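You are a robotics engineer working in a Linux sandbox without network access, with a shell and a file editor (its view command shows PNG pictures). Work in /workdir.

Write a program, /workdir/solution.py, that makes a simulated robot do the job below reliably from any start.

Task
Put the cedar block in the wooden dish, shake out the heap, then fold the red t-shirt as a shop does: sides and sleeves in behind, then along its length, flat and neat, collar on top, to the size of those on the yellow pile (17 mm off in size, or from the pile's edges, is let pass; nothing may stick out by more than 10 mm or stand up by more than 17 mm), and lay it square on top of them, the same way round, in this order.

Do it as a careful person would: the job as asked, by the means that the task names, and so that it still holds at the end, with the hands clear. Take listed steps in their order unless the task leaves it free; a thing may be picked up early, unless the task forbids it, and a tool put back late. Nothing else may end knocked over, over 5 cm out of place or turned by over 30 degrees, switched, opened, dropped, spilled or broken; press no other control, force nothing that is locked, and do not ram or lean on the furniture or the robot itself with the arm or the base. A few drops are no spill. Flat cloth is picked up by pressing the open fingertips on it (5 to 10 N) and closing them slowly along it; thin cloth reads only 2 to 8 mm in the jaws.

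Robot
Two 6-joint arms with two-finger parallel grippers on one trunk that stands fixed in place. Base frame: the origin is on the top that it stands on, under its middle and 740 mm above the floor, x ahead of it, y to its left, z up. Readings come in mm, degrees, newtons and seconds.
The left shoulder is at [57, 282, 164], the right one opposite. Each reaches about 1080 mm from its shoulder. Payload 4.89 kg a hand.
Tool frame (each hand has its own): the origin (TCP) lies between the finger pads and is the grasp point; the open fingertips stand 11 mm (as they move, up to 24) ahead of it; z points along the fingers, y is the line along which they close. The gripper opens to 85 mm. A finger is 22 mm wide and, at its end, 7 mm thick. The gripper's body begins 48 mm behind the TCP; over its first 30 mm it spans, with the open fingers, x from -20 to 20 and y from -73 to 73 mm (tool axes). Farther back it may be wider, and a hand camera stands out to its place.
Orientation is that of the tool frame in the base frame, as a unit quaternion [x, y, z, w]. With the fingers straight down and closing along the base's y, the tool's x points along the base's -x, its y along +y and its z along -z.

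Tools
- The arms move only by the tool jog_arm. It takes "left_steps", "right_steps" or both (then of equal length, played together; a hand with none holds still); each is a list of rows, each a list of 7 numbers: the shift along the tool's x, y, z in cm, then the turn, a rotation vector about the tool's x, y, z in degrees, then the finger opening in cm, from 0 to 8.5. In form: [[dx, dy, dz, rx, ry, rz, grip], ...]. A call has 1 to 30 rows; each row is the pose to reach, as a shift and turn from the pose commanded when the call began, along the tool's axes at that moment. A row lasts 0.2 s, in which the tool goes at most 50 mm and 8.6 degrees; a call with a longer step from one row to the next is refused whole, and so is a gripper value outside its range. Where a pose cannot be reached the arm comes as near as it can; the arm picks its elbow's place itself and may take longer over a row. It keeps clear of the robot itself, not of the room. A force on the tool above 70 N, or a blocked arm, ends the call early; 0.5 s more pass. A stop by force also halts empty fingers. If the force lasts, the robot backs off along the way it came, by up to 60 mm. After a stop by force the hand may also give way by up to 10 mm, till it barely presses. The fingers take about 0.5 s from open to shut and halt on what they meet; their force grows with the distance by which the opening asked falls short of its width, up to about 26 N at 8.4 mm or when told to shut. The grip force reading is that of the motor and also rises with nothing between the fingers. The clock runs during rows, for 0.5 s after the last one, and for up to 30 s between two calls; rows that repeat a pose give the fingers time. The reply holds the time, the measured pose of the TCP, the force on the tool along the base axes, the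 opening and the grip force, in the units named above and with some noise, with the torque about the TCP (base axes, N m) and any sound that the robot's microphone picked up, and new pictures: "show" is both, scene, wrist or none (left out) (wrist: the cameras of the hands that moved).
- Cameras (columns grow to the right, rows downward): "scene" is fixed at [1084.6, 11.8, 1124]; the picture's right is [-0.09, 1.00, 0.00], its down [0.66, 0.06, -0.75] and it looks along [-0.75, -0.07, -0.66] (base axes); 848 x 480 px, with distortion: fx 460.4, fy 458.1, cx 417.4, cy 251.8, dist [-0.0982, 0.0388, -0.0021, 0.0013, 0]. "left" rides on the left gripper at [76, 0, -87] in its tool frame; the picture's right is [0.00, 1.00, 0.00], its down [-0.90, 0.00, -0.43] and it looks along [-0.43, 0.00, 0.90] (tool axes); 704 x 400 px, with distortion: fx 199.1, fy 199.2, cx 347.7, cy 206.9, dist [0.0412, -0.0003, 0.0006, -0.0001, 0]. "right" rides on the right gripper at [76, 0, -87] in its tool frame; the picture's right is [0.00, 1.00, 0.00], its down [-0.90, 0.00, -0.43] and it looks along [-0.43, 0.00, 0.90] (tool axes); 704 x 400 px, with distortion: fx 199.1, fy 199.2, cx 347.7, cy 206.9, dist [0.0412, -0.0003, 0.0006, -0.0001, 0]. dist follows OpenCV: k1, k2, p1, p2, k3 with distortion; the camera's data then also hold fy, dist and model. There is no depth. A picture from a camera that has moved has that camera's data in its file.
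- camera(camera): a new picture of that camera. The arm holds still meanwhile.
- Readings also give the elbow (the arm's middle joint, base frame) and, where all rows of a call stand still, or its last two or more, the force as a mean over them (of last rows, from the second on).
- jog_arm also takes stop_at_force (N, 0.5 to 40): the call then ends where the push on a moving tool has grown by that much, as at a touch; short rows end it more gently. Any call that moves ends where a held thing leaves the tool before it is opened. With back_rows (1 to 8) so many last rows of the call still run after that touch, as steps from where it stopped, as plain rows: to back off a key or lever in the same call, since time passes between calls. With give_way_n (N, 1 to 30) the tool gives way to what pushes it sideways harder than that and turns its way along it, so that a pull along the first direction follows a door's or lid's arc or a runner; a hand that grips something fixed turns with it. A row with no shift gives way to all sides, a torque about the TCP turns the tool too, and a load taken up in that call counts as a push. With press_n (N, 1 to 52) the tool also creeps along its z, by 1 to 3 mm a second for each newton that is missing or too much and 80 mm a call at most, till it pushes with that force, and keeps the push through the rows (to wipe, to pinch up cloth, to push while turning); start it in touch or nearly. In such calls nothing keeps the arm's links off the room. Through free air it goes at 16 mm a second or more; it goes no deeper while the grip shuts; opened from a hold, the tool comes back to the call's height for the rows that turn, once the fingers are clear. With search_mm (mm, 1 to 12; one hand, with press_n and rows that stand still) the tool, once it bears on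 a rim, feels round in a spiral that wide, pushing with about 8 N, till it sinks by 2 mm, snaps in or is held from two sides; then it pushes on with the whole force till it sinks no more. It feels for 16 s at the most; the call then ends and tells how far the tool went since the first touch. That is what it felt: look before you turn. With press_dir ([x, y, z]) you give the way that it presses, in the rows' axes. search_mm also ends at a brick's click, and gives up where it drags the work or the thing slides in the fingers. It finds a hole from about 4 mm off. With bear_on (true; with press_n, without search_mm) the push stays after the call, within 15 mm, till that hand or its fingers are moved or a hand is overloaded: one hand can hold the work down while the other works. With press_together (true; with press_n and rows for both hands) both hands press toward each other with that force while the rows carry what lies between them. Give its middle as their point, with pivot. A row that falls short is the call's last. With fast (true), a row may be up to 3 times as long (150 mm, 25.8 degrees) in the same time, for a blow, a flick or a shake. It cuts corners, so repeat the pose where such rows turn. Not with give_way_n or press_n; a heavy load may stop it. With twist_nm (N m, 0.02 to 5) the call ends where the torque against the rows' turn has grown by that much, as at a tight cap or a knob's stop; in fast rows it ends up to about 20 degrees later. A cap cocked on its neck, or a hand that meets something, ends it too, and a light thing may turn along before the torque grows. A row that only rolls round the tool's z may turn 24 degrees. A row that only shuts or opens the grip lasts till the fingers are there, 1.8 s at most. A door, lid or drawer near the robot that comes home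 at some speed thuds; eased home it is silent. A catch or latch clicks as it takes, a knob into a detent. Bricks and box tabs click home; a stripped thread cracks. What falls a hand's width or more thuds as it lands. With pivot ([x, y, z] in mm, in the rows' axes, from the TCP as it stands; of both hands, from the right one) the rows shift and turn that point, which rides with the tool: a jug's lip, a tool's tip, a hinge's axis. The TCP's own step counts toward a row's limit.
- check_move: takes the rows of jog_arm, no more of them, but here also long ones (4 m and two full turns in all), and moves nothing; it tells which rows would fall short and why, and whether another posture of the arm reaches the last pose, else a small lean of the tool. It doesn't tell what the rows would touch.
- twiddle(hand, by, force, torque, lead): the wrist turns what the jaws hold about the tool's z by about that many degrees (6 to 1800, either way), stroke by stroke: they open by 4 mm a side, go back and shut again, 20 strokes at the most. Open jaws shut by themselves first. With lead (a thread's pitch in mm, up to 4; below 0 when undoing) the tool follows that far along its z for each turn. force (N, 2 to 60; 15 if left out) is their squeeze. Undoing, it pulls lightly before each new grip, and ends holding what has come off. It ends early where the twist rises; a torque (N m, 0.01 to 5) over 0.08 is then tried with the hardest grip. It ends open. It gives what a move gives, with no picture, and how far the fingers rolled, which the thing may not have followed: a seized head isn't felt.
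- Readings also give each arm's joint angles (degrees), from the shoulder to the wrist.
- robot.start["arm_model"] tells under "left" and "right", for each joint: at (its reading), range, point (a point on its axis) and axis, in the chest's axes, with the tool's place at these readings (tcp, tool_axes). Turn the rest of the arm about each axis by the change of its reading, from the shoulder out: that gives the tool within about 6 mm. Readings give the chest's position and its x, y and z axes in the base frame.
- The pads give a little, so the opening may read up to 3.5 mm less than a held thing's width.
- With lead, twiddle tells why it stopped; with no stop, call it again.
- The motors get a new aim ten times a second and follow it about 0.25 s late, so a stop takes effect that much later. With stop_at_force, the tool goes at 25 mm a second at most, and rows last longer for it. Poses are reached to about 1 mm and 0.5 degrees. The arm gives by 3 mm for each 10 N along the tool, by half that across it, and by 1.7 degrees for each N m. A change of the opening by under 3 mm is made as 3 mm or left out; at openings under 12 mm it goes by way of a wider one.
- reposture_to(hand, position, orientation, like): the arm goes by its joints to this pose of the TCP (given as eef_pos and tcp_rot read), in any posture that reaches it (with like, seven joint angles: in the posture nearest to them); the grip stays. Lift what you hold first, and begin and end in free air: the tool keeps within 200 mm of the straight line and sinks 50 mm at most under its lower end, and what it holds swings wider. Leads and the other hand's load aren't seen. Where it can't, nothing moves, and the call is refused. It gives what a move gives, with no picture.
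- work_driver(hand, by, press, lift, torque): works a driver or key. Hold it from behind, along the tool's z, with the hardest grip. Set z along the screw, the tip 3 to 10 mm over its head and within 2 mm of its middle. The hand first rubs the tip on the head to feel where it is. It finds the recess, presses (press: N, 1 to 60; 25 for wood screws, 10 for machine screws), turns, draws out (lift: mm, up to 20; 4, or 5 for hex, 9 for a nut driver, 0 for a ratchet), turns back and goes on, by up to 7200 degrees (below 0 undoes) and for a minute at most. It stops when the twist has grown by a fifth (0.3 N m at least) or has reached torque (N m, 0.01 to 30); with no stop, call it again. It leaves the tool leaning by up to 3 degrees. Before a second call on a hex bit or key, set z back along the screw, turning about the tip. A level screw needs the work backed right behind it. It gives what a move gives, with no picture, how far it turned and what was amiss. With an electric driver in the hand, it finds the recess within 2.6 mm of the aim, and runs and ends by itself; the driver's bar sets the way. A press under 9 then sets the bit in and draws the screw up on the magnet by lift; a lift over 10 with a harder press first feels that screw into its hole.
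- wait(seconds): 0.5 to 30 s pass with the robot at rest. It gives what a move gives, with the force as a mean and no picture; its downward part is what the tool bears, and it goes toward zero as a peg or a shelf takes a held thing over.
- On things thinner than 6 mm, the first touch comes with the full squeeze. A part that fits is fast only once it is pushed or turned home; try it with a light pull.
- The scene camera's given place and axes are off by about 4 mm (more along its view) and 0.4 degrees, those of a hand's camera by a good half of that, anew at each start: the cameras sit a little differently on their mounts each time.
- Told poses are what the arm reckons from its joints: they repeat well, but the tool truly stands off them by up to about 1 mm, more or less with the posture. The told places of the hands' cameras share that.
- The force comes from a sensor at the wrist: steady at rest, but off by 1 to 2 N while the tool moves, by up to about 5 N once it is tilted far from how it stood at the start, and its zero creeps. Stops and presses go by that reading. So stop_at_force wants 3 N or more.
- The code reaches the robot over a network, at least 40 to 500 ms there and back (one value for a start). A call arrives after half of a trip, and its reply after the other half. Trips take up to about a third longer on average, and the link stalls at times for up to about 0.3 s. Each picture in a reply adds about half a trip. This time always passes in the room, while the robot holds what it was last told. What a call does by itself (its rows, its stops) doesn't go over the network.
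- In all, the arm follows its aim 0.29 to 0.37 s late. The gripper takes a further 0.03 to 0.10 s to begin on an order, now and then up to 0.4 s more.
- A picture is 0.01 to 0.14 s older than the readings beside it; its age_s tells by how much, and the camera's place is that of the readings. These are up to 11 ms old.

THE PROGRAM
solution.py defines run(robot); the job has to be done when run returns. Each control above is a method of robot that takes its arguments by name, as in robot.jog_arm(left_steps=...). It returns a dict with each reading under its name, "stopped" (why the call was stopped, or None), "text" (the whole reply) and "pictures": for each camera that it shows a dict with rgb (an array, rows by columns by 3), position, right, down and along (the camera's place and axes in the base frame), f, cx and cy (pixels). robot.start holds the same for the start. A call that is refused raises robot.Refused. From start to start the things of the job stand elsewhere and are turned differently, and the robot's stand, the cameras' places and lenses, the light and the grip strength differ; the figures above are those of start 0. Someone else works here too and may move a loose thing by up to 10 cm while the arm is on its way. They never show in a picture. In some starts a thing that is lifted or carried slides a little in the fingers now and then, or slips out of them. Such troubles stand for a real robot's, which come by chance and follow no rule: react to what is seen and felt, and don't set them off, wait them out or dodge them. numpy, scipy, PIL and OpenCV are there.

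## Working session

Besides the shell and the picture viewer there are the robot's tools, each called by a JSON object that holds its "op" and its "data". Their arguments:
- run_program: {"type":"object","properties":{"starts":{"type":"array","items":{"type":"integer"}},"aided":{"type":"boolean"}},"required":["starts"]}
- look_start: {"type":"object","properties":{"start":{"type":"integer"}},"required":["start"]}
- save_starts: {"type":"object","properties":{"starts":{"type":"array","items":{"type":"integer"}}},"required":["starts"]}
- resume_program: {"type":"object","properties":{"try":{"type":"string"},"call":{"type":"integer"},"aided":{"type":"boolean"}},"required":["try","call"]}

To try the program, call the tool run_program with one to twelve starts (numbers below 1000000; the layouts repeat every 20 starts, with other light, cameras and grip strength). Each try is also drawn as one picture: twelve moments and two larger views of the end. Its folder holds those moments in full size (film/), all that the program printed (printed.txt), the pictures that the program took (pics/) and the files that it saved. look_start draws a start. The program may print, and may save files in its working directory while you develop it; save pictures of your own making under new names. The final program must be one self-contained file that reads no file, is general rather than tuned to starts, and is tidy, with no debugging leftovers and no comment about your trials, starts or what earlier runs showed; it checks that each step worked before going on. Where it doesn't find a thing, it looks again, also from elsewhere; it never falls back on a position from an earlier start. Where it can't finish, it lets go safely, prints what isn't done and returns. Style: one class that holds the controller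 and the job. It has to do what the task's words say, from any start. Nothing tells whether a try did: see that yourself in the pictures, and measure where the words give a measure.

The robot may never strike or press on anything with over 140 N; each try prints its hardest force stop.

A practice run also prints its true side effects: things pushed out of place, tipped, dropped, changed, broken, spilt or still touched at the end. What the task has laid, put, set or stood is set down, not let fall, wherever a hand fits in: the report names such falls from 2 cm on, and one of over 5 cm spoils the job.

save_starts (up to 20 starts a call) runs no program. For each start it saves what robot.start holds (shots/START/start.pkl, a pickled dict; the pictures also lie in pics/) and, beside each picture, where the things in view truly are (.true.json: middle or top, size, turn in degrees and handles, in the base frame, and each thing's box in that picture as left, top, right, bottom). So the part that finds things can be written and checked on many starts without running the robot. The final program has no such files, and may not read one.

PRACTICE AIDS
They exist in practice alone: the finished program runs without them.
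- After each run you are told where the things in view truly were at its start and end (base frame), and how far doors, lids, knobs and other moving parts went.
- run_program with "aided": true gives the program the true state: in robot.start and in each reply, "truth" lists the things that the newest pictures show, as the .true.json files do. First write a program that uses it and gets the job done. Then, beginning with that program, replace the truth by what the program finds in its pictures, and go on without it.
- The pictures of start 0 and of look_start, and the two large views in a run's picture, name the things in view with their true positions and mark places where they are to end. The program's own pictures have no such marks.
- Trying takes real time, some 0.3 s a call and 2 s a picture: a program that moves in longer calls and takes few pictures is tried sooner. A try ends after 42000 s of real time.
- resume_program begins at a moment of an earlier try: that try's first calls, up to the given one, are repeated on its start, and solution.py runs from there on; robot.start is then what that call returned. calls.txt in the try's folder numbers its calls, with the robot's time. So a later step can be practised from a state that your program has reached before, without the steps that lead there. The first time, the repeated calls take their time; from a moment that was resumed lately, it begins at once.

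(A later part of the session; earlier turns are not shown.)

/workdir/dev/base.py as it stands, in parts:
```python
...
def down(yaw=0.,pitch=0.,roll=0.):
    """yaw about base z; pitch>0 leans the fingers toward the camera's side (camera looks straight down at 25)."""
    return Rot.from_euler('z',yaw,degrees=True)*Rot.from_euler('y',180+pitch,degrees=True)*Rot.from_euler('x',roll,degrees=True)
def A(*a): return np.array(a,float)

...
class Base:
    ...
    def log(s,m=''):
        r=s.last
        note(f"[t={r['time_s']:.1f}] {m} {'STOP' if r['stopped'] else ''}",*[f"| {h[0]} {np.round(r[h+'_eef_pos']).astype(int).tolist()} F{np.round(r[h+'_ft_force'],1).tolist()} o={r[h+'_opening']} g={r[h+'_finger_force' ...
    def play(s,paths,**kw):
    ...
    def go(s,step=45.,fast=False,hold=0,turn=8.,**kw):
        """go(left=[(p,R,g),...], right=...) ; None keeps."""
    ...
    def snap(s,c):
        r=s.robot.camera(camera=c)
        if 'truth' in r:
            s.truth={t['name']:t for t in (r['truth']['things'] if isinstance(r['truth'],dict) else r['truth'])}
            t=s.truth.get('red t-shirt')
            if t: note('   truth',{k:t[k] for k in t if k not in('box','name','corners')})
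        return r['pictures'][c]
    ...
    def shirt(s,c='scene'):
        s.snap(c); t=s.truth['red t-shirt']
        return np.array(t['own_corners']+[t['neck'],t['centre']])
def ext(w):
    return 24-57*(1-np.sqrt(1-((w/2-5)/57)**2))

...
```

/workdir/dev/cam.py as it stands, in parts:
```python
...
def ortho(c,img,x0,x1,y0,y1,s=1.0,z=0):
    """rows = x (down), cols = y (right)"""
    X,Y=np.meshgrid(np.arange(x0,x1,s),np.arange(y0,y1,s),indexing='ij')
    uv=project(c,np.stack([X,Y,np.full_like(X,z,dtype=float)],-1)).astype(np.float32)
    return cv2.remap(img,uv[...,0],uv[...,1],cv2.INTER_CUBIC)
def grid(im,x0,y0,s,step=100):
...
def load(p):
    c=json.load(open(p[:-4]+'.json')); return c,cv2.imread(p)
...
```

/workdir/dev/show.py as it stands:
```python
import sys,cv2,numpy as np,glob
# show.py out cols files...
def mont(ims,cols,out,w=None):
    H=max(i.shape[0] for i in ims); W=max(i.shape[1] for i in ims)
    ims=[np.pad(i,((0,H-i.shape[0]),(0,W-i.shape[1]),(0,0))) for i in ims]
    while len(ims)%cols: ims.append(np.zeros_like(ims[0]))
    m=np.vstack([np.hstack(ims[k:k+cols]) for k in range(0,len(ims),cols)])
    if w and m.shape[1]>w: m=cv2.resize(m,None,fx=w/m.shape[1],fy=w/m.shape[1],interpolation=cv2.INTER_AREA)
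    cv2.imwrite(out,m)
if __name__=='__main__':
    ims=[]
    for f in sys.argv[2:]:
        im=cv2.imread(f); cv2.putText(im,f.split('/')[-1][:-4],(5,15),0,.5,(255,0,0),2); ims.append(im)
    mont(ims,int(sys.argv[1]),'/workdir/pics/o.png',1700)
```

```bash
cd /workdir; d=$(ls -d runs/* | tail -1); cat $d/log.txt;  python3 dev/show.py 2 $(ls $d/pics/*.png | tail -3)
```

```text
[t=73.2] pressed  | l [519, 72, 32] F[0.4, 0.5, 1.4] o=44.9 g=0.1 | r [318, 25, 31] F[-0.4, 0.2, 0.4] o=44.6 g=0.0
[t=77.0] pinched  | l [520, 71, 26] F[0.4, -0.5, 5.6] o=3.3 g=31.2 | r [319, 25, 28] F[-0.7, -0.1, 5.4] o=3.3 g=40.7
   truth {'centre': [492.0, -111.0, 212.0], 'top_z': 434.0, 'own_corners': [[488.0, -182.0, 419.0], [523.0, 50.0, 412.0], [498.0, 63.0, 74.0], [514.0, -223.0, 80.0]], 'lies_open': 0.13, 'neck': [470.0, -114.0, 19.0]}
[t=80.6] stretch 243 3.1  | l [519, 36, 437] F[-0.3, -2.9, -0.7] o=3.3 g=30.7 | r [481, -203, 436] F[0.2, 3.3, -0.8] o=3.3 g=40.1
   truth {'centre': [495.0, -112.0, 212.0], 'top_z': 434.0, 'own_corners': [[488.0, -182.0, 419.0], [523.0, 50.0, 412.0], [483.0, 35.0, 73.0], [539.0, -217.0, 84.0]], 'lies_open': 0.12, 'neck': [476.0, -116.0, 18.0]}
[t=85.3] laid  | l [220, -11, 28] F[1.4, -2.4, 1.9] o=3.3 g=30.8 | r [219, -249, 29] F[2.2, 2.5, 6.9] o=2.6 g=40.0
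   truth {'centre': [413.0, -169.0, 6.0], 'top_z': 28.0, 'own_corners': [[216.0, -229.0, 11.0], [219.0, 2.0, 3.0], [514.0, 40.0, 2.0], [543.0, -297.0, 19.0]], 'lies_open': 0.81, 'neck': [576.0, -170.0, 2.0]}
   truth {'centre': [376.0, -179.0, 5.0], 'top_z': 26.0, 'own_corners': [[172.0, -231.0, 13.0], [167.0, -14.0, 2.0], [486.0, 31.0, 3.0], [501.0, -311.0, 15.0]], 'lies_open': 0.84, 'neck': [568.0, -189.0, 2.0]}
```

View /workdir/pics/o.png

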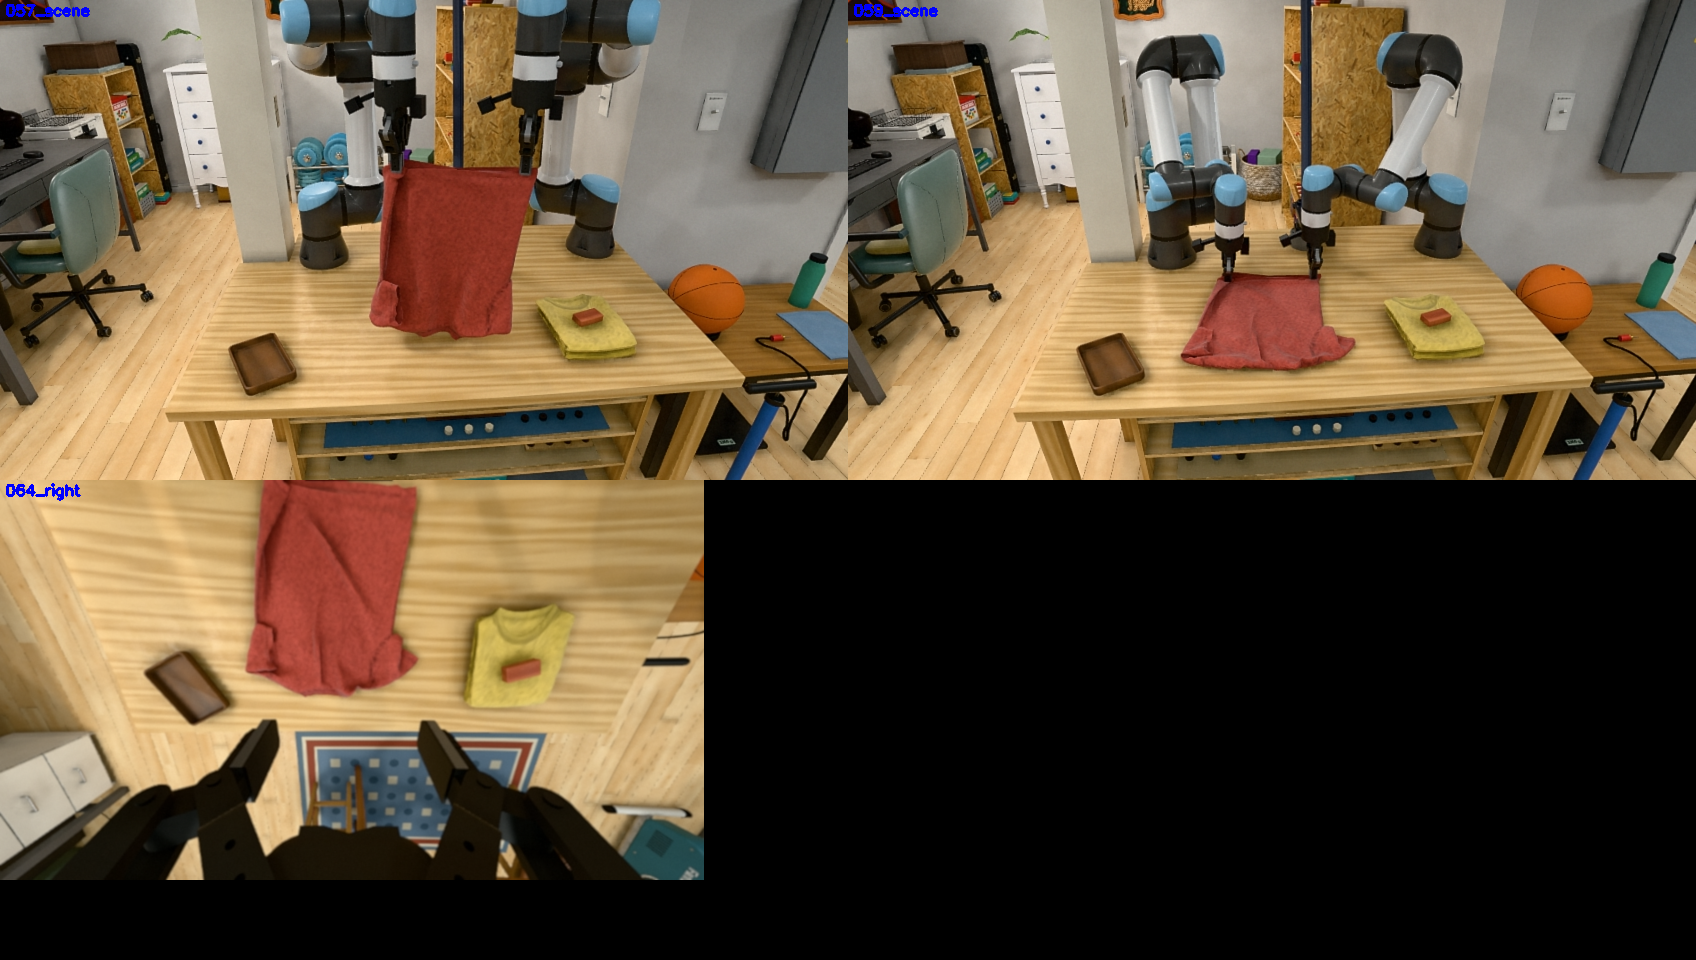

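```bash
cd /workdir; python3 - <<'E'
import sys; sys.path.insert(0,'/workdir/dev')
from cam import *
c,im=load('runs/008_start5/pics/064_right.png')
cv2.imwrite('pics/o.png',grid(ortho(c,im,130,620,-380,380,0.7,3),130,-380,0.7))
E
```

```text
(no output)
```

View /workdir/pics/o.png

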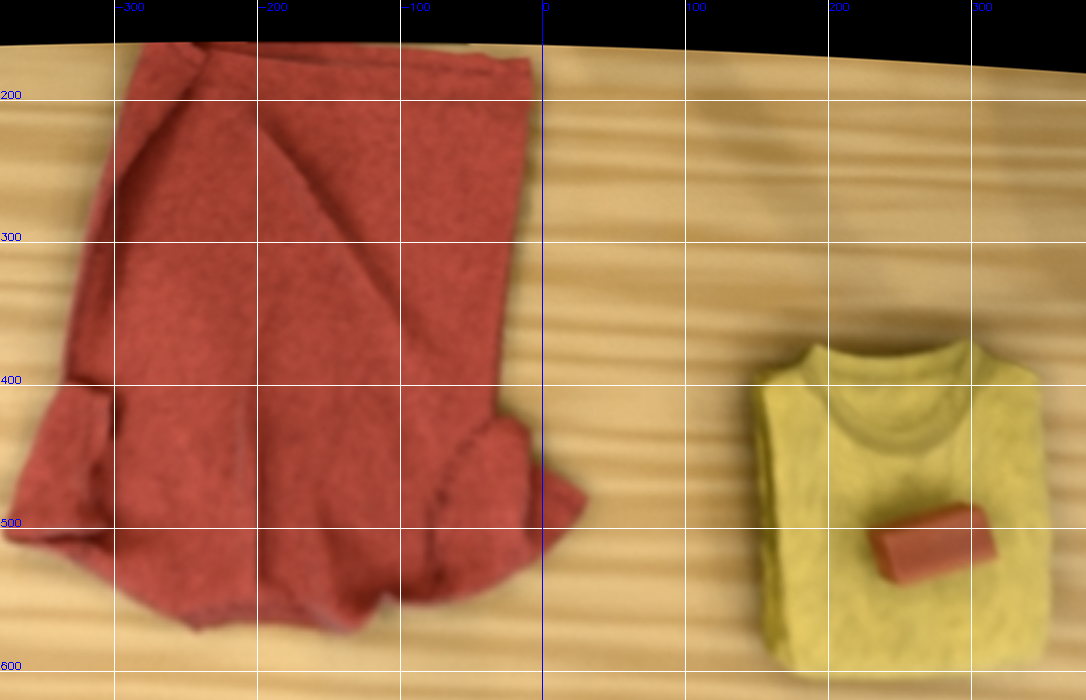

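```bash
cd /workdir; cat >> dev/base.py <<'E'
def close(s,hands,w,n=4,to=0):
    paths={}
    for h in hands:
        p,R=s.cmd[h]; z=R.apply([0,0,1])
        paths[h]=[(p-z*(ext(g)-ext(w)),R,g) for g in np.linspace(w,to,n+1)[1:]]
    s.play(paths)
def tip(p,R,w): return np.array(p,float)-R.apply([0,0,ext(w)])
E
cat > dev/e1.py <<'E'
def run(robot):
    s=Base(robot)
    R=down(0)
    s.go(right=[(A(490,-310,120),R,36),(tip((490,-312,20),R,36),)]); s.snap('right')
    s.go(right=(tip((490,-312,4),R,36),),step=10); s.log('down'); s.snap('right')
    close(s,['right'],36); s.log('closed')
    s.go(right=(A(490,-340,90),),step=30); s.shirt('right')
    s.go(right=[(A(500,-410,40),),(A(500,-415,30),)],step=20); s.log('out'); s.shirt('right')
    s.go(right=[(None,None,30),(A(500,-425,100),)])
    R=down(0,20)
    s.go(right=[(A(300,-240,120),R,30),(tip((182,-236,22),R,30),)]); s.snap('right')
    s.go(right=(tip((182,-236,8),R,30),),step=10); s.log('down'); s.snap('right')
    close(s,['right'],30); s.log('closed')
    s.go(right=(A(200,-260,80),),step=30); s.shirt('right')
    s.go(right=(tip((165,-315,8),down(0,30),0),down(0,30)),step=20); s.log('out'); s.shirt('right')
    s.go(right=[(None,None,30),(A(230,-320,90),)])
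    s.go(right=[(A(330,-250,200),),(A(420,-170,380),down(0,6),85)]); s.shirt('right')
    print(time.time()-s.t0)
E
cat dev/base.py dev/e1.py > solution.py; tail -1 runs/008_start5/calls.txt
```

```text
49 93.4 s camera
```

{"op": "resume_program", "data": {"try": "008_start5", "call": 49, "aided": true}}

```text
start 5: the program ran to its end; ended at 134 s after 22 calls; force stops 0; side effects: none; picture: runs/009_start5/film.png
truly, at the start (base frame, mm): cedar block middle [493.0, 233.0, 51.0], turned 107.0 degrees; wooden dish top [550.0, -510.0, 5.0], turned 118.0 degrees; red t-shirt middle [165.0, 203.0, 31.0], its own corners (two of the hem, then the upper outer ends) [[232.0, 208.0, 2.0], [174.0, 201.0, 2.0], [127.0, 299.0, 1.0], [222.0, 130.0, 1.0]], the middle of its top edge [64.0, 208.0, 2.0], 20% lying open; folded child t-shirt middle [475.0, 232.0, 31.0], turned 93.0 degrees; folded child t-shirt middle [478.0, 235.0, 10.0], turned 91.0 degrees
truly, at the end (base frame, mm): cedar block middle [493.0, 233.0, 51.0], turned 107.0 degrees; wooden dish top [550.0, -510.0, 5.0], turned 118.0 degrees; red t-shirt middle [412.0, -262.0, 4.0], its own corners (two of the hem, then the upper outer ends) [[203.0, -272.0, 11.0], [233.0, -53.0, 2.0], [570.0, -62.0, 4.0], [514.0, -422.0, 17.0]], the middle of its top edge [599.0, -317.0, 2.0], 88% lying open; folded child t-shirt middle [475.0, 232.0, 31.0], turned 93.0 degrees; folded child t-shirt middle [478.0, 235.0, 10.0], turned 91.0 degrees
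209.20209527015686
```

```bash
cd /workdir; d=$(ls -d runs/* | tail -1); sed 's/| l [^|]*|/|/' $d/log.txt;  python3 dev/show.py 3 $(ls $d/pics/*right.png | tail -9)
```

```text
   truth {'centre': [376.0, -179.0, 5.0], 'top_z': 26.0, 'own_corners': [[172.0, -231.0, 13.0], [167.0, -14.0, 2.0], [486.0, 31.0, 3.0], [503.0, -311.0, 12.0]], 'lies_open': 0.84, 'neck': [568.0, -189.0, 2.0]}
[t=97.5] down  | r [491, -311, 27] F[-0.7, 0.0, 2.2] o=36.0 g=0.3
   truth {'centre': [376.0, -179.0, 5.0], 'top_z': 26.0, 'own_corners': [[172.0, -231.0, 13.0], [167.0, -14.0, 2.0], [486.0, 31.0, 3.0], [504.0, -312.0, 11.0]], 'lies_open': 0.84, 'neck': [568.0, -189.0, 2.0]}
[t=100.0] closed  | r [491, -311, 28] F[-0.3, 0.1, 2.5] o=4.3 g=41.7
   truth {'centre': [391.0, -208.0, 16.0], 'top_z': 88.0, 'own_corners': [[187.0, -246.0, 13.0], [191.0, -23.0, 2.0], [531.0, 2.0, 4.0], [504.0, -339.0, 78.0]], 'lies_open': 0.85, 'neck': [578.0, -252.0, 8.0]}
[t=103.6] out  | r [501, -414, 30] F[-0.3, 0.2, 0.3] o=4.3 g=41.2
   truth {'centre': [412.0, -262.0, 4.0], 'top_z': 28.0, 'own_corners': [[204.0, -274.0, 13.0], [233.0, -53.0, 2.0], [570.0, -62.0, 4.0], [514.0, -415.0, 18.0]], 'lies_open': 0.87, 'neck': [597.0, -318.0, 2.0]}
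   truth {'centre': [412.0, -262.0, 4.0], 'top_z': 25.0, 'own_corners': [[204.0, -274.0, 13.0], [233.0, -53.0, 2.0], [570.0, -62.0, 4.0], [514.0, -422.0, 17.0]], 'lies_open': 0.88, 'neck': [599.0, -317.0, 2.0]}
[t=109.7] down  | r [190, -236, 29] F[-0.4, -0.1, 0.7] o=30.4 g=0.0
   truth {'centre': [412.0, -262.0, 4.0], 'top_z': 25.0, 'own_corners': [[204.0, -274.0, 13.0], [233.0, -53.0, 2.0], [570.0, -62.0, 4.0], [514.0, -422.0, 17.0]], 'lies_open': 0.88, 'neck': [599.0, -317.0, 2.0]}
[t=126.1] closed  | r [191, -236, 30] F[-0.5, -0.1, 0.4] o=0.0 g=35.7
   truth {'centre': [412.0, -262.0, 4.0], 'top_z': 24.0, 'own_corners': [[203.0, -272.0, 11.0], [233.0, -53.0, 2.0], [570.0, -62.0, 4.0], [514.0, -422.0, 17.0]], 'lies_open': 0.88, 'neck': [599.0, -317.0, 2.0]}
  TEXT right hand out of reach, approached as far as the arm can: row 3 (row 3: the arm would meet the robot's body; short by 19.0 mm and 2.0 degrees)
[t=129.0] out  | r [189, -288, 53] F[-0.1, 0.0, 0.4] o=0.0 g=36.1
   truth {'centre': [412.0, -262.0, 4.0], 'top_z': 24.0, 'own_corners': [[203.0, -272.0, 11.0], [233.0, -53.0, 2.0], [570.0, -62.0, 4.0], [514.0, -422.0, 17.0]], 'lies_open': 0.88, 'neck': [599.0, -317.0, 2.0]}
   truth {'centre': [412.0, -262.0, 4.0], 'top_z': 24.0, 'own_corners': [[203.0, -272.0, 11.0], [233.0, -53.0, 2.0], [570.0, -62.0, 4.0], [514.0, -422.0, 17.0]], 'lies_open': 0.88, 'neck': [599.0, -317.0, 2.0]}
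```

View /workdir/pics/o.png

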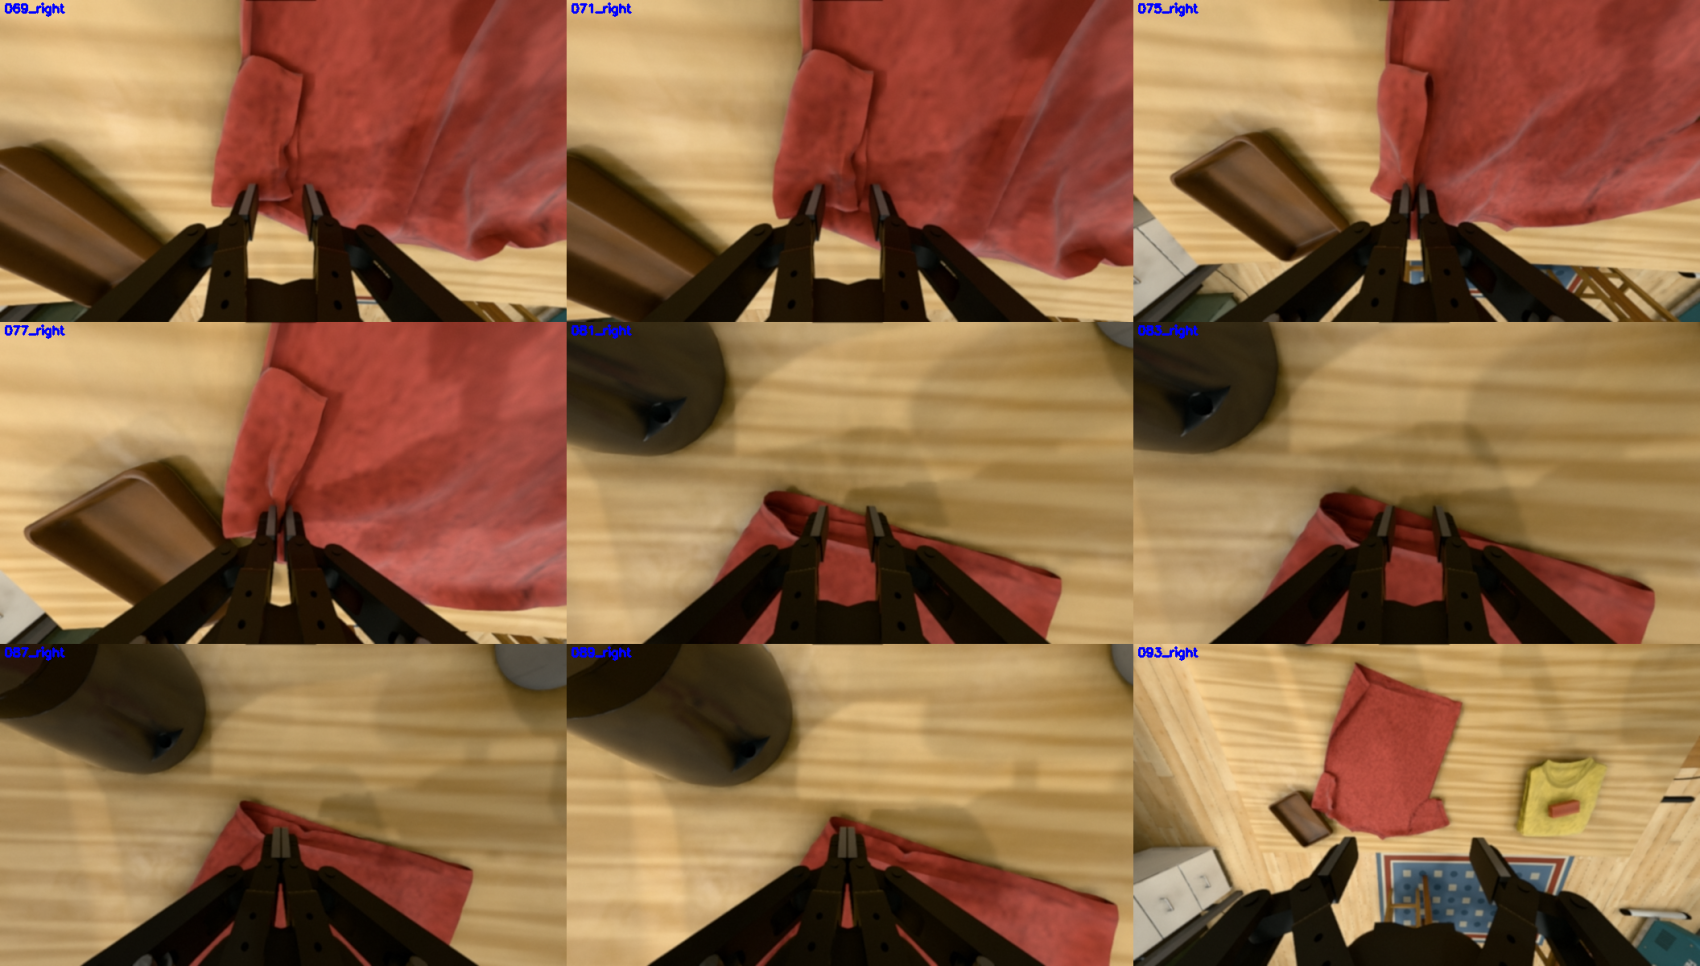

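```bash
cd /workdir; python3 - <<'E'
import sys; sys.path.insert(0,'/workdir/dev')
from cam import *
c,im=load('runs/009_start5/pics/093_right.png')
a=grid(ortho(c,im,130,660,-520,20,0.7,3),130,-520,0.7,50)
cv2.imwrite('pics/o.png',a)
E
tail -1 runs/009_start5/calls.txt
```

```text
71 133.5 s camera
```

View /workdir/pics/o.png

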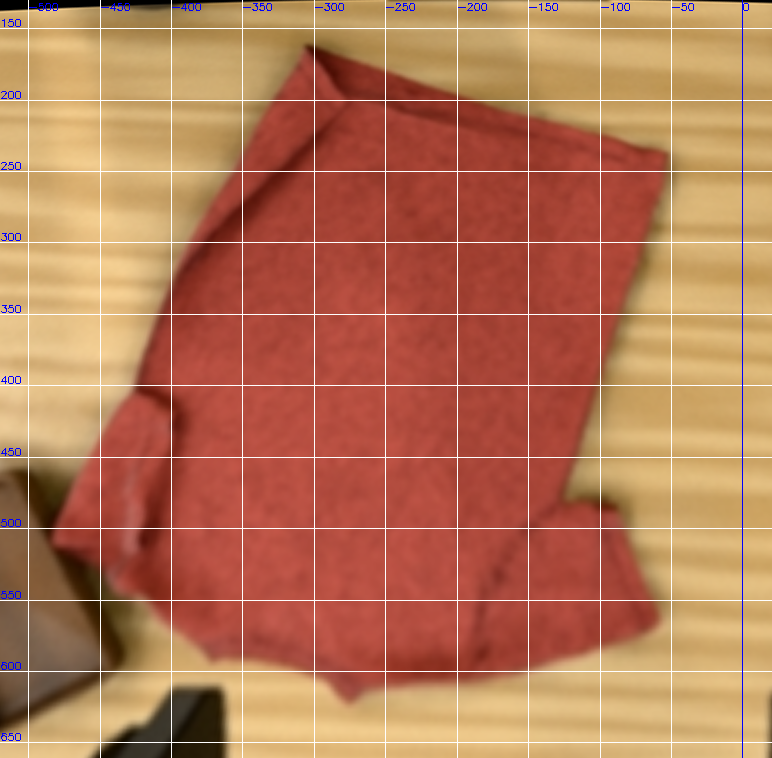

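```bash
cd /workdir; cat >> dev/base.py <<'E'
def dirv(a): return A(np.cos(np.radians(a)),np.sin(np.radians(a)),0)
def ang(v): return np.degrees(np.arctan2(v[1],v[0]))
def wrap(a): return (a+180)%360-180
def grab(s,pts,w=30,zt=0.5,above=60,n=3):
    """pts: hand -> (xyz, yaw); position-controlled pinch"""
    s.go(**{h:[(A(p[0],p[1],ext(w)+above),down(y),w)] for h,(p,y) in pts.items()})
    paths={}
    for h,(p,y) in pts.items():
        R=s.cmd[h][1]
        paths[h]=[(tip((p[0],p[1],z),R,w),R,w) for z in (above*.55,14,7,zt+2,zt,zt)]+[(tip((p[0],p[1],zt),R,g),R,g) for g in np.linspace(w,0,n+1)[1:]]
    s.play(paths); s.log('grab')
def T(p,z): return A(p[0],p[1],z+24)
def top(s,at,z=380):
    s.go(left=[(T(s.cmd['left'][0],130),),(A(520,330,300),down(0),85)],right=[(T(s.cmd['right'][0],130),),(A(at[0]+40,at[1],z),down(0,6),85)])
    return s.shirt('right')
def frame(K):
    o=(K[0]+K[1])/2; u=K[4]-o; u[2]=0; o[2]=0; u/=np.linalg.norm(u); return o,u,A(-u[1],u[0],0)
E
cat > dev/e1.py <<'E'
def side(s,o,u,v,sg):
    a,b=o+u*392+v*sg*92,o+u*13+v*sg*92; y=wrap(ang(u))
    yl=y if abs(wrap(y))>90 else wrap(y+180)
    yl=yl if yl<0 else yl-360
    s.go(left=(T(a,150),down(wrap(y+180)),30),right=(T(b,150),down(wrap(y+180)),30))
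    grab(s,{'left':(a,wrap(y+180)),'right':(b,wrap(y+180))})
    a=a+u*3; b=b-u*3; d=-v*sg
    s.go(left=[(T(a+d*20,25),),(T(a+d*160,170),)],right=[(T(b+d*20,25),),(T(b+d*160,170),)],step=35,hold=1); s.log('up'); s.shirt()
    s.go(left=[(T(a+d*10,20),),(T(a-d*4,7),)],right=[(T(b+d*10,20),),(T(b-d*4,7),)],step=30); s.log('down'); s.shirt('left')
    s.go(left=[(None,None,18),(T(a-d*10,50),)],right=[(None,None,18),(T(b-d*10,50),)],step=30)
def run(robot):
    s=Base(robot)
    s.go(left=(A(595,-150,200),down(-107),36),right=(A(539,-400,200),down(73),36))
    grab(s,{'left':((598,-221),-107),'right':((542,-401),73)},w=36)
    v=dirv(65); u=dirv(155); c0=A(590,-225,0); c1=A(225,-55,0)
    s.go(left=[(T((480,-180),150),),(T(c0+v*96,440),down(-115))],right=[(T((425,-360),150),),(T(c0-v*96,440),down(65))],hold=2); s.log('up'); s.shirt()
    s.go(left=[(T(c0+v*96,405),),(T(c1+v*96-u*30,20),),(T(c1+v*96,7),)],right=[(T(c0-v*96,405),),(T(c1-v*96-u*30,20),),(T(c1-v*96,7),)]); s.log('laid')
    s.go(left=[(None,None,20),(T(c1+v*96+u*8,50),)],right=[(None,None,20),(T(c1-v*96+u*8,50),)],step=30)
    K=top(s,(400,-130)); print(time.time()-s.t0)
    o,u,v=frame(K); side(s,o,u,v,1)
    K=top(s,(400,-130)); print(time.time()-s.t0)
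    side(s,o,u,v,-1)
    K=top(s,(400,-130)); print(time.time()-s.t0)
E
cat dev/base.py dev/e1.py > solution.py; cat > dev/dry.py <<'E'
# kinematic dry run of solution.py from the last state of a try
import sys,re,numpy as np,importlib.util,pickle,os
from scipy.spatial.transform import Rotation as Rot
class R:
    class Refused(Exception): pass
    def __init__(s,L,Rr,K):
        s.st={'time_s':0,'stopped':None,'text':'','pictures':{c:None for c in('left','right','scene')}}
        for h,(p,q,g) in (('left',L),('right',Rr)):
            s.st.update({h+'_eef_pos':list(p),h+'_tcp_rot':list(q),h+'_opening':g,h+'_finger_force':0,h+'_ft_force':[0,0,0]})
        s.st['truth']=[{'name':'red t-shirt','own_corners':K[:4],'neck':K[4],'centre':K[4]}]
        s.start=dict(s.st)
    def camera(s,camera): return dict(s.st)
    def jog_arm(s,left_steps=None,right_steps=None,fast=False,**k):
        for h,rows in (('left',left_steps),('right',right_steps)):
            if not rows: continue
            a=np.array([[0]*7]+rows); m=3 if fast else 1
            assert np.linalg.norm(np.diff(a[:,:3],axis=0),axis=1).max()<=5*m
            Q=Rot.from_rotvec(a[:,3:6],degrees=True); assert np.degrees((Q[:-1].inv()*Q[1:]).magnitude()).max()<=8.6*m
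            R0=Rot.from_quat(s.st[h+'_tcp_rot']); s.st[h+'_eef_pos']=list(s.st[h+'_eef_pos']+R0.apply(a[-1,:3]*10)); s.st[h+'_tcp_rot']=list((R0*Q[-1]).as_quat()); s.st[h+'_opening']=a[-1,6]*10
        s.st['time_s']+=.2*len(left_steps or right_steps)+.5
        return dict(s.st)
def dry(L,Rr,K):
    os.chdir('/tmp'); sp=importlib.util.spec_from_file_location('sol','/workdir/solution.py'); m=importlib.util.module_from_spec(sp); sp.loader.exec_module(m)
    r=R(L,Rr,K); m.run(r); print('dry ok',r.st['time_s'])
E
python3 -c "
import sys; sys.path.insert(0,'dev'); from dry import *
dry(((520,300,300),(0,1,0,0),85),((420,-170,380),(0,1,0,-.05),85),[[660,-90,0],[535,-360,0],[0,0,0],[0,0,0],[205,-45,0]])"
```

```text
0.1045844554901123
0.1453099250793457
0.18507885932922363
dry ok 49.7
```

```bash
cd /workdir; ls; ls dev runs; cat dev/base.py; echo ------; cat dev/e1.py
```

```text
dev
pics
runs
shots
solution.py
start0
dev:
base.py
cam.py
dry.py
e1.py
show.py

runs:
002_start0
003_start0
004_start0
005_start0
006_start0
006_start2
006_start5
007_start5
008_start5
009_start5
import time
import numpy as np, cv2
from scipy.spatial.transform import Rotation as Rot, Slerp

HANDS=('left','right')
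def down(yaw=0.,pitch=0.,roll=0.):
    """yaw about base z; pitch>0 leans the fingers toward the camera's side (camera looks straight down at 25)."""
    return Rot.from_euler('z',yaw,degrees=True)*Rot.from_euler('y',180+pitch,degrees=True)*Rot.from_euler('x',roll,degrees=True)
def A(*a): return np.array(a,float)

LIM=np.array([[-170,170],[-95,112],[2,164],[-66,273],[-170,170],[-175,175]])
def ik(h,p,R):
    """joint angles and (points, radii) of the arm; None when out of reach"""
    m=A(1,-1 if h=='left' else 1,1); M=R.as_matrix(); z=M[:,2]*m; x=M[:,0]*m
    W=np.array(p)*m-242*z; B=A(60,-420,164); v=W-B; r=np.hypot(v[0],v[1])
    if r<140: return None
    j1=np.arctan2(v[1],v[0])-np.arcsin(134/r); d=A(np.cos(j1),np.sin(j1),0); n=A(-d[1],d[0],0)
    a=np.cross(z,n); sn=np.linalg.norm(a); a/=sn; j6=np.arctan2(sn,z@n)
    w=W-100*a-B; u,t=w@d,w[2]; c=(u*u+t*t-425**2-392**2)/(2*425*392)
    if abs(c)>1: return None
    j4=np.arccos(c); j2=np.arctan2(u,t)-np.arctan2(392*np.sin(j4),425+392*c)
    j5=j2+j4+np.arctan2(a[2],a@d); j7=np.arctan2(np.cross(-x,a)@(-z),-x@a)
    E=B+425*(np.sin(j2)*d+A(0,0,np.cos(j2))); W1=B+u*d+A(0,0,t)
    return np.degrees([j1,j2,j4,j5,j6,j7]),dict(elbow=E*m,elbow_in=(E+138*n)*m,w1=W1*m,w2=(W-100*a)*m,w3=W*m,tcp=np.array(p),cam=np.array(p)+M@[76,0,-87])
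def clearance(h,p,R):
    k=ik(h,p,R)
    if k is None: return -999,'reach'
    q,P=k; out=[(min((q-LIM[:,0]).min(),(LIM[:,1]-q).min())*5,'joint')]
    pts=[(P['elbow'],78),(P['elbow_in'],70),(P['w1'],60),(P['w2'],55),(P['w3'],55),(P['cam'],30)]+[(P['elbow']+f*(P['w1']-P['elbow']),45) for f in(.25,.5,.75)]+[(P['w3']+f*(P['tcp']-P['w3']),50) for f in(.3,.55,.75)]
    for c,r in pts:
        out.append((np.hypot(max(c[0]+65,0),max(485-c[1],0))-r,'wall'))
        out.append((np.hypot(max(c[0]-70,0),max(c[1]+540,0))-r,'pillar'))
        out.append((np.hypot(c[0]+7+.165*c[2],c[1])-22-r,'pole'))
    for c,r in pts[:5]: out.append((c[2]-r,'table'))
    return min(out)
def leaned(h,p,R,deg):
    if not deg: return R
    az=np.arctan2(p[1]-(420 if h=='left' else -420),p[0]-60)+np.radians(25 if h=='left' else -25)
    return Rot.from_rotvec(np.radians(deg)*A(-np.sin(az),np.cos(az),0))*R
def need(h,p,R,room=12):
    for l in [0]+[x*sg for x in range(2,50,2) for sg in (1,-1)]:
        if clearance(h,p,leaned(h,p,R,l))[0]>=room: return l
    return 0
_f=open('log.txt','w') if __name__!='base' else None
def note(*a): print(*a,file=_f,flush=True)
class Base:
    def __init__(s,robot):
        s.robot=robot; s.last=robot.start; s.cmd={}; s.grip={}; s.t0=time.time()
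        for h in HANDS:
            s.sync(h); s.grip[h]=85. if s.last[h+'_opening']>80 else (0. if s.last[h+'_finger_force']>8 else s.last[h+'_opening'])
    def sync(s,h):
        s.cmd[h]=(np.array(s.last[h+'_eef_pos'],float),Rot.from_quat(s.last[h+'_tcp_rot']))
    def pos(s,h): return np.array(s.last[h+'_eef_pos'],float)
    def log(s,m=''):
        r=s.last
        note(f"[t={r['time_s']:.1f}] {m} {'STOP' if r['stopped'] else ''}",*[f"| {h[0]} {np.round(r[h+'_eef_pos']).astype(int).tolist()} F{np.round(r[h+'_ft_force'],1).tolist()} o={r[h+'_opening']} g={r[h+'_finger_force']}" for h in HANDS])
    def play(s,paths,**kw):
        n=max(len(p) for p in paths.values())
        paths={h:list(p)+[p[-1]]*(n-len(p)) for h,p in paths.items()}
        for h,p in paths.items():
            w=min(clearance(h,q,R)+(i,) for i,(q,R,g) in enumerate(p))
            if w[0]<0: raise RuntimeError(f'unsafe {h} {w} {p[w[2]][0]}')
        chunks=-(-n//30); size=-(-n//chunks)
        for i in range(0,n,size):
            a={}
            for h,p in paths.items():
                p0,R0=s.cmd[h]
                a[h+'_steps']=[[*(R0.inv().apply(q-p0)/10),*(R0.inv()*R).as_rotvec(degrees=True),g/10] for q,R,g in p[i:i+size]]
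                a[h+'_steps']=[[float(v) for v in r] for r in a[h+'_steps']]
            s.last=s.robot.jog_arm(**a,**kw)
            for l in s.last['text'].split('\n'):
                if not l.startswith(('time_s','left_','right_','chest','left joints','right joints','picture','stops so','hardest')) and l.strip(): note('  TEXT',l[:300])
            for h,p in paths.items():
                q,R,g=p[min(i+size,n)-1]; s.cmd[h]=(np.array(q,float),R); s.grip[h]=g
                if s.last['stopped'] or 'press_n' in kw or np.linalg.norm(s.pos(h)-q)>8: s.sync(h)
            if s.last['stopped']:
                return False
        return True
    def go(s,step=45.,fast=False,hold=0,turn=8.,**kw):
        """go(left=[(p,R,g),...], right=...) ; None keeps."""
        legs={h:kw.pop(h) for h in HANDS if h in kw}
        legs={h:(w if isinstance(w,list) else [w]) for h,w in legs.items()}
        m=max(len(w) for w in legs.values())
        cur={h:(*s.cmd[h],s.grip[h]) for h in legs}; paths={h:[] for h in legs}
        for k in range(m):
            tg={}
            for h,w in legs.items():
                t=tuple(w[k]) if k<len(w) else ()
                t=t+(None,)*(3-len(t))
                p=np.array(t[0],float) if t[0] is not None else cur[h][0]
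                R=t[1] if t[1] is not None else cur[h][1]
                tg[h]=(p,leaned(h,p,R,need(h,p,R)),t[2] if t[2] is not None else cur[h][2])
            n=max(max(np.linalg.norm(tg[h][0]-cur[h][0])/step,np.degrees((cur[h][1].inv()*tg[h][1]).magnitude())/turn) for h in legs)
            n=max(1,int(np.ceil(n-1e-6)))
            while True:
                seg={}; ok=True
                for h in legs:
                    rv=(cur[h][1].inv()*tg[h][1]).as_rotvec(); f=np.arange(n+1)/n
                    P=[cur[h][0]+x*(tg[h][0]-cur[h][0]) for x in f]; Q=[cur[h][1]*Rot.from_rotvec(rv*x) for x in f]
                    L=[0]+[need(h,p,R,5) for p,R in zip(P[1:-1],Q[1:-1])]+[0]
                    Q=[leaned(h,p,R,l) for p,R,l in zip(P,Q,L)]
                    ok&=max(np.degrees((a.inv()*b).magnitude()) for a,b in zip(Q,Q[1:]))<max(8.5,turn+.1)
                    seg[h]=[(p,R,cur[h][2]+x*(tg[h][2]-cur[h][2])) for p,R,x in zip(P,Q,f)][1:]
                if ok: break
                n+=1+n//5
                if n>80: raise RuntimeError('no path %s'%tg)
            for h in legs: paths[h]+=seg[h]
            cur=tg
        for h in legs: paths[h]+=[paths[h][-1]]*hold
        if fast: kw['fast']=True
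        return s.play(paths,**kw)
    def snap(s,c):
        r=s.robot.camera(camera=c)
        if 'truth' in r:
            s.truth={t['name']:t for t in (r['truth']['things'] if isinstance(r['truth'],dict) else r['truth'])}
            t=s.truth.get('red t-shirt')
            if t: note('   truth',{k:t[k] for k in t if k not in('box','name','corners')})
        return r['pictures'][c]
    def view(s,h,at,dist,yaw,pitch=25.4):
        """tool pose from which the camera looks at a point from that distance"""
        R=down(yaw,pitch); al=R.apply([-0.429,0,0.903]); cam=np.array(at,float)-al*dist
        return cam-R.apply([76,0,-87]),R
    def shirt(s,c='scene'):
        s.snap(c); t=s.truth['red t-shirt']
        return np.array(t['own_corners']+[t['neck'],t['centre']])
def ext(w):
    return 24-57*(1-np.sqrt(1-((w/2-5)/57)**2))

def pinch(s,pts,w=40,z=0,force=6):
    """pts: hand -> (xy, yaw)"""
    s.go(**{h:[(A(*p,max(z+70,min(s.cmd[h][0][2],200))),down(y),w),(A(*p,ext(w)+z+18),down(y))] for h,(p,y) in pts.items()})
    s.play({h:[(s.cmd[h][0],s.cmd[h][1],w)]*4 for h in pts},press_n=force); s.log('pressed')
    s.play({h:[(s.cmd[h][0],s.cmd[h][1],g) for g in np.linspace(w,0,6)] for h in pts},press_n=force); s.log('pinched')
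def stretch(s,F=3,n=8,d=8):
    for k in range(n):
        l,r=s.cmd['left'][0],s.cmd['right'][0]; u=(l-r)/np.linalg.norm(l-r)
        f=(A(*s.last['right_ft_force'])-s.last['left_ft_force'])@u/2
        s.log('stretch %.0f %.1f'%(np.linalg.norm(l-r),f))
        if f>F: break
        s.go(left=(l+u*d,),right=(r-u*d,))
def close(s,hands,w,n=4,to=0):
    paths={}
    for h in hands:
        p,R=s.cmd[h]; z=R.apply([0,0,1])
        paths[h]=[(p-z*(ext(g)-ext(w)),R,g) for g in np.linspace(w,to,n+1)[1:]]
    s.play(paths)
def tip(p,R,w): return np.array(p,float)-R.apply([0,0,ext(w)])
def dirv(a): return A(np.cos(np.radians(a)),np.sin(np.radians(a)),0)
def ang(v): return np.degrees(np.arctan2(v[1],v[0]))
def wrap(a): return (a+180)%360-180
def grab(s,pts,w=30,zt=0.5,above=60,n=3):
    """pts: hand -> (xyz, yaw); position-controlled pinch"""
    s.go(**{h:[(A(p[0],p[1],ext(w)+above),down(y),w)] for h,(p,y) in pts.items()})
    paths={}
    for h,(p,y) in pts.items():
        R=s.cmd[h][1]
        paths[h]=[(tip((p[0],p[1],z),R,w),R,w) for z in (above*.55,14,7,zt+2,zt,zt)]+[(tip((p[0],p[1],zt),R,g),R,g) for g in np.linspace(w,0,n+1)[1:]]
    s.play(paths); s.log('grab')
def T(p,z): return A(p[0],p[1],z+24)
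def top(s,at,z=380):
    s.go(left=[(T(s.cmd['left'][0],130),),(A(520,330,300),down(0),85)],right=[(T(s.cmd['right'][0],130),),(A(at[0]+40,at[1],z),down(0,6),85)])
    return s.shirt('right')
def frame(K):
    o=(K[0]+K[1])/2; u=K[4]-o; u[2]=0; o[2]=0; u/=np.linalg.norm(u); return o,u,A(-u[1],u[0],0)
------
def side(s,o,u,v,sg):
    a,b=o+u*392+v*sg*92,o+u*13+v*sg*92; y=wrap(ang(u))
    yl=y if abs(wrap(y))>90 else wrap(y+180)
    yl=yl if yl<0 else yl-360
    s.go(left=(T(a,150),down(wrap(y+180)),30),right=(T(b,150),down(wrap(y+180)),30))
    grab(s,{'left':(a,wrap(y+180)),'right':(b,wrap(y+180))})
    a=a+u*3; b=b-u*3; d=-v*sg
    s.go(left=[(T(a+d*20,25),),(T(a+d*160,170),)],right=[(T(b+d*20,25),),(T(b+d*160,170),)],step=35,hold=1); s.log('up'); s.shirt()
    s.go(left=[(T(a+d*10,20),),(T(a-d*4,7),)],right=[(T(b+d*10,20),),(T(b-d*4,7),)],step=30); s.log('down'); s.shirt('left')
    s.go(left=[(None,None,18),(T(a-d*10,50),)],right=[(None,None,18),(T(b-d*10,50),)],step=30)
def run(robot):
    s=Base(robot)
    s.go(left=(A(595,-150,200),down(-107),36),right=(A(539,-400,200),down(73),36))
    grab(s,{'left':((598,-221),-107),'right':((542,-401),73)},w=36)
    v=dirv(65); u=dirv(155); c0=A(590,-225,0); c1=A(225,-55,0)
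    s.go(left=[(T((480,-180),150),),(T(c0+v*96,440),down(-115))],right=[(T((425,-360),150),),(T(c0-v*96,440),down(65))],hold=2); s.log('up'); s.shirt()
    s.go(left=[(T(c0+v*96,405),),(T(c1+v*96-u*30,20),),(T(c1+v*96,7),)],right=[(T(c0-v*96,405),),(T(c1-v*96-u*30,20),),(T(c1-v*96,7),)]); s.log('laid')
    s.go(left=[(None,None,20),(T(c1+v*96+u*8,50),)],right=[(None,None,20),(T(c1-v*96+u*8,50),)],step=30)
    K=top(s,(400,-130)); print(time.time()-s.t0)
    o,u,v=frame(K); side(s,o,u,v,1)
    K=top(s,(400,-130)); print(time.time()-s.t0)
    side(s,o,u,v,-1)
    K=top(s,(400,-130)); print(time.time()-s.t0)
```

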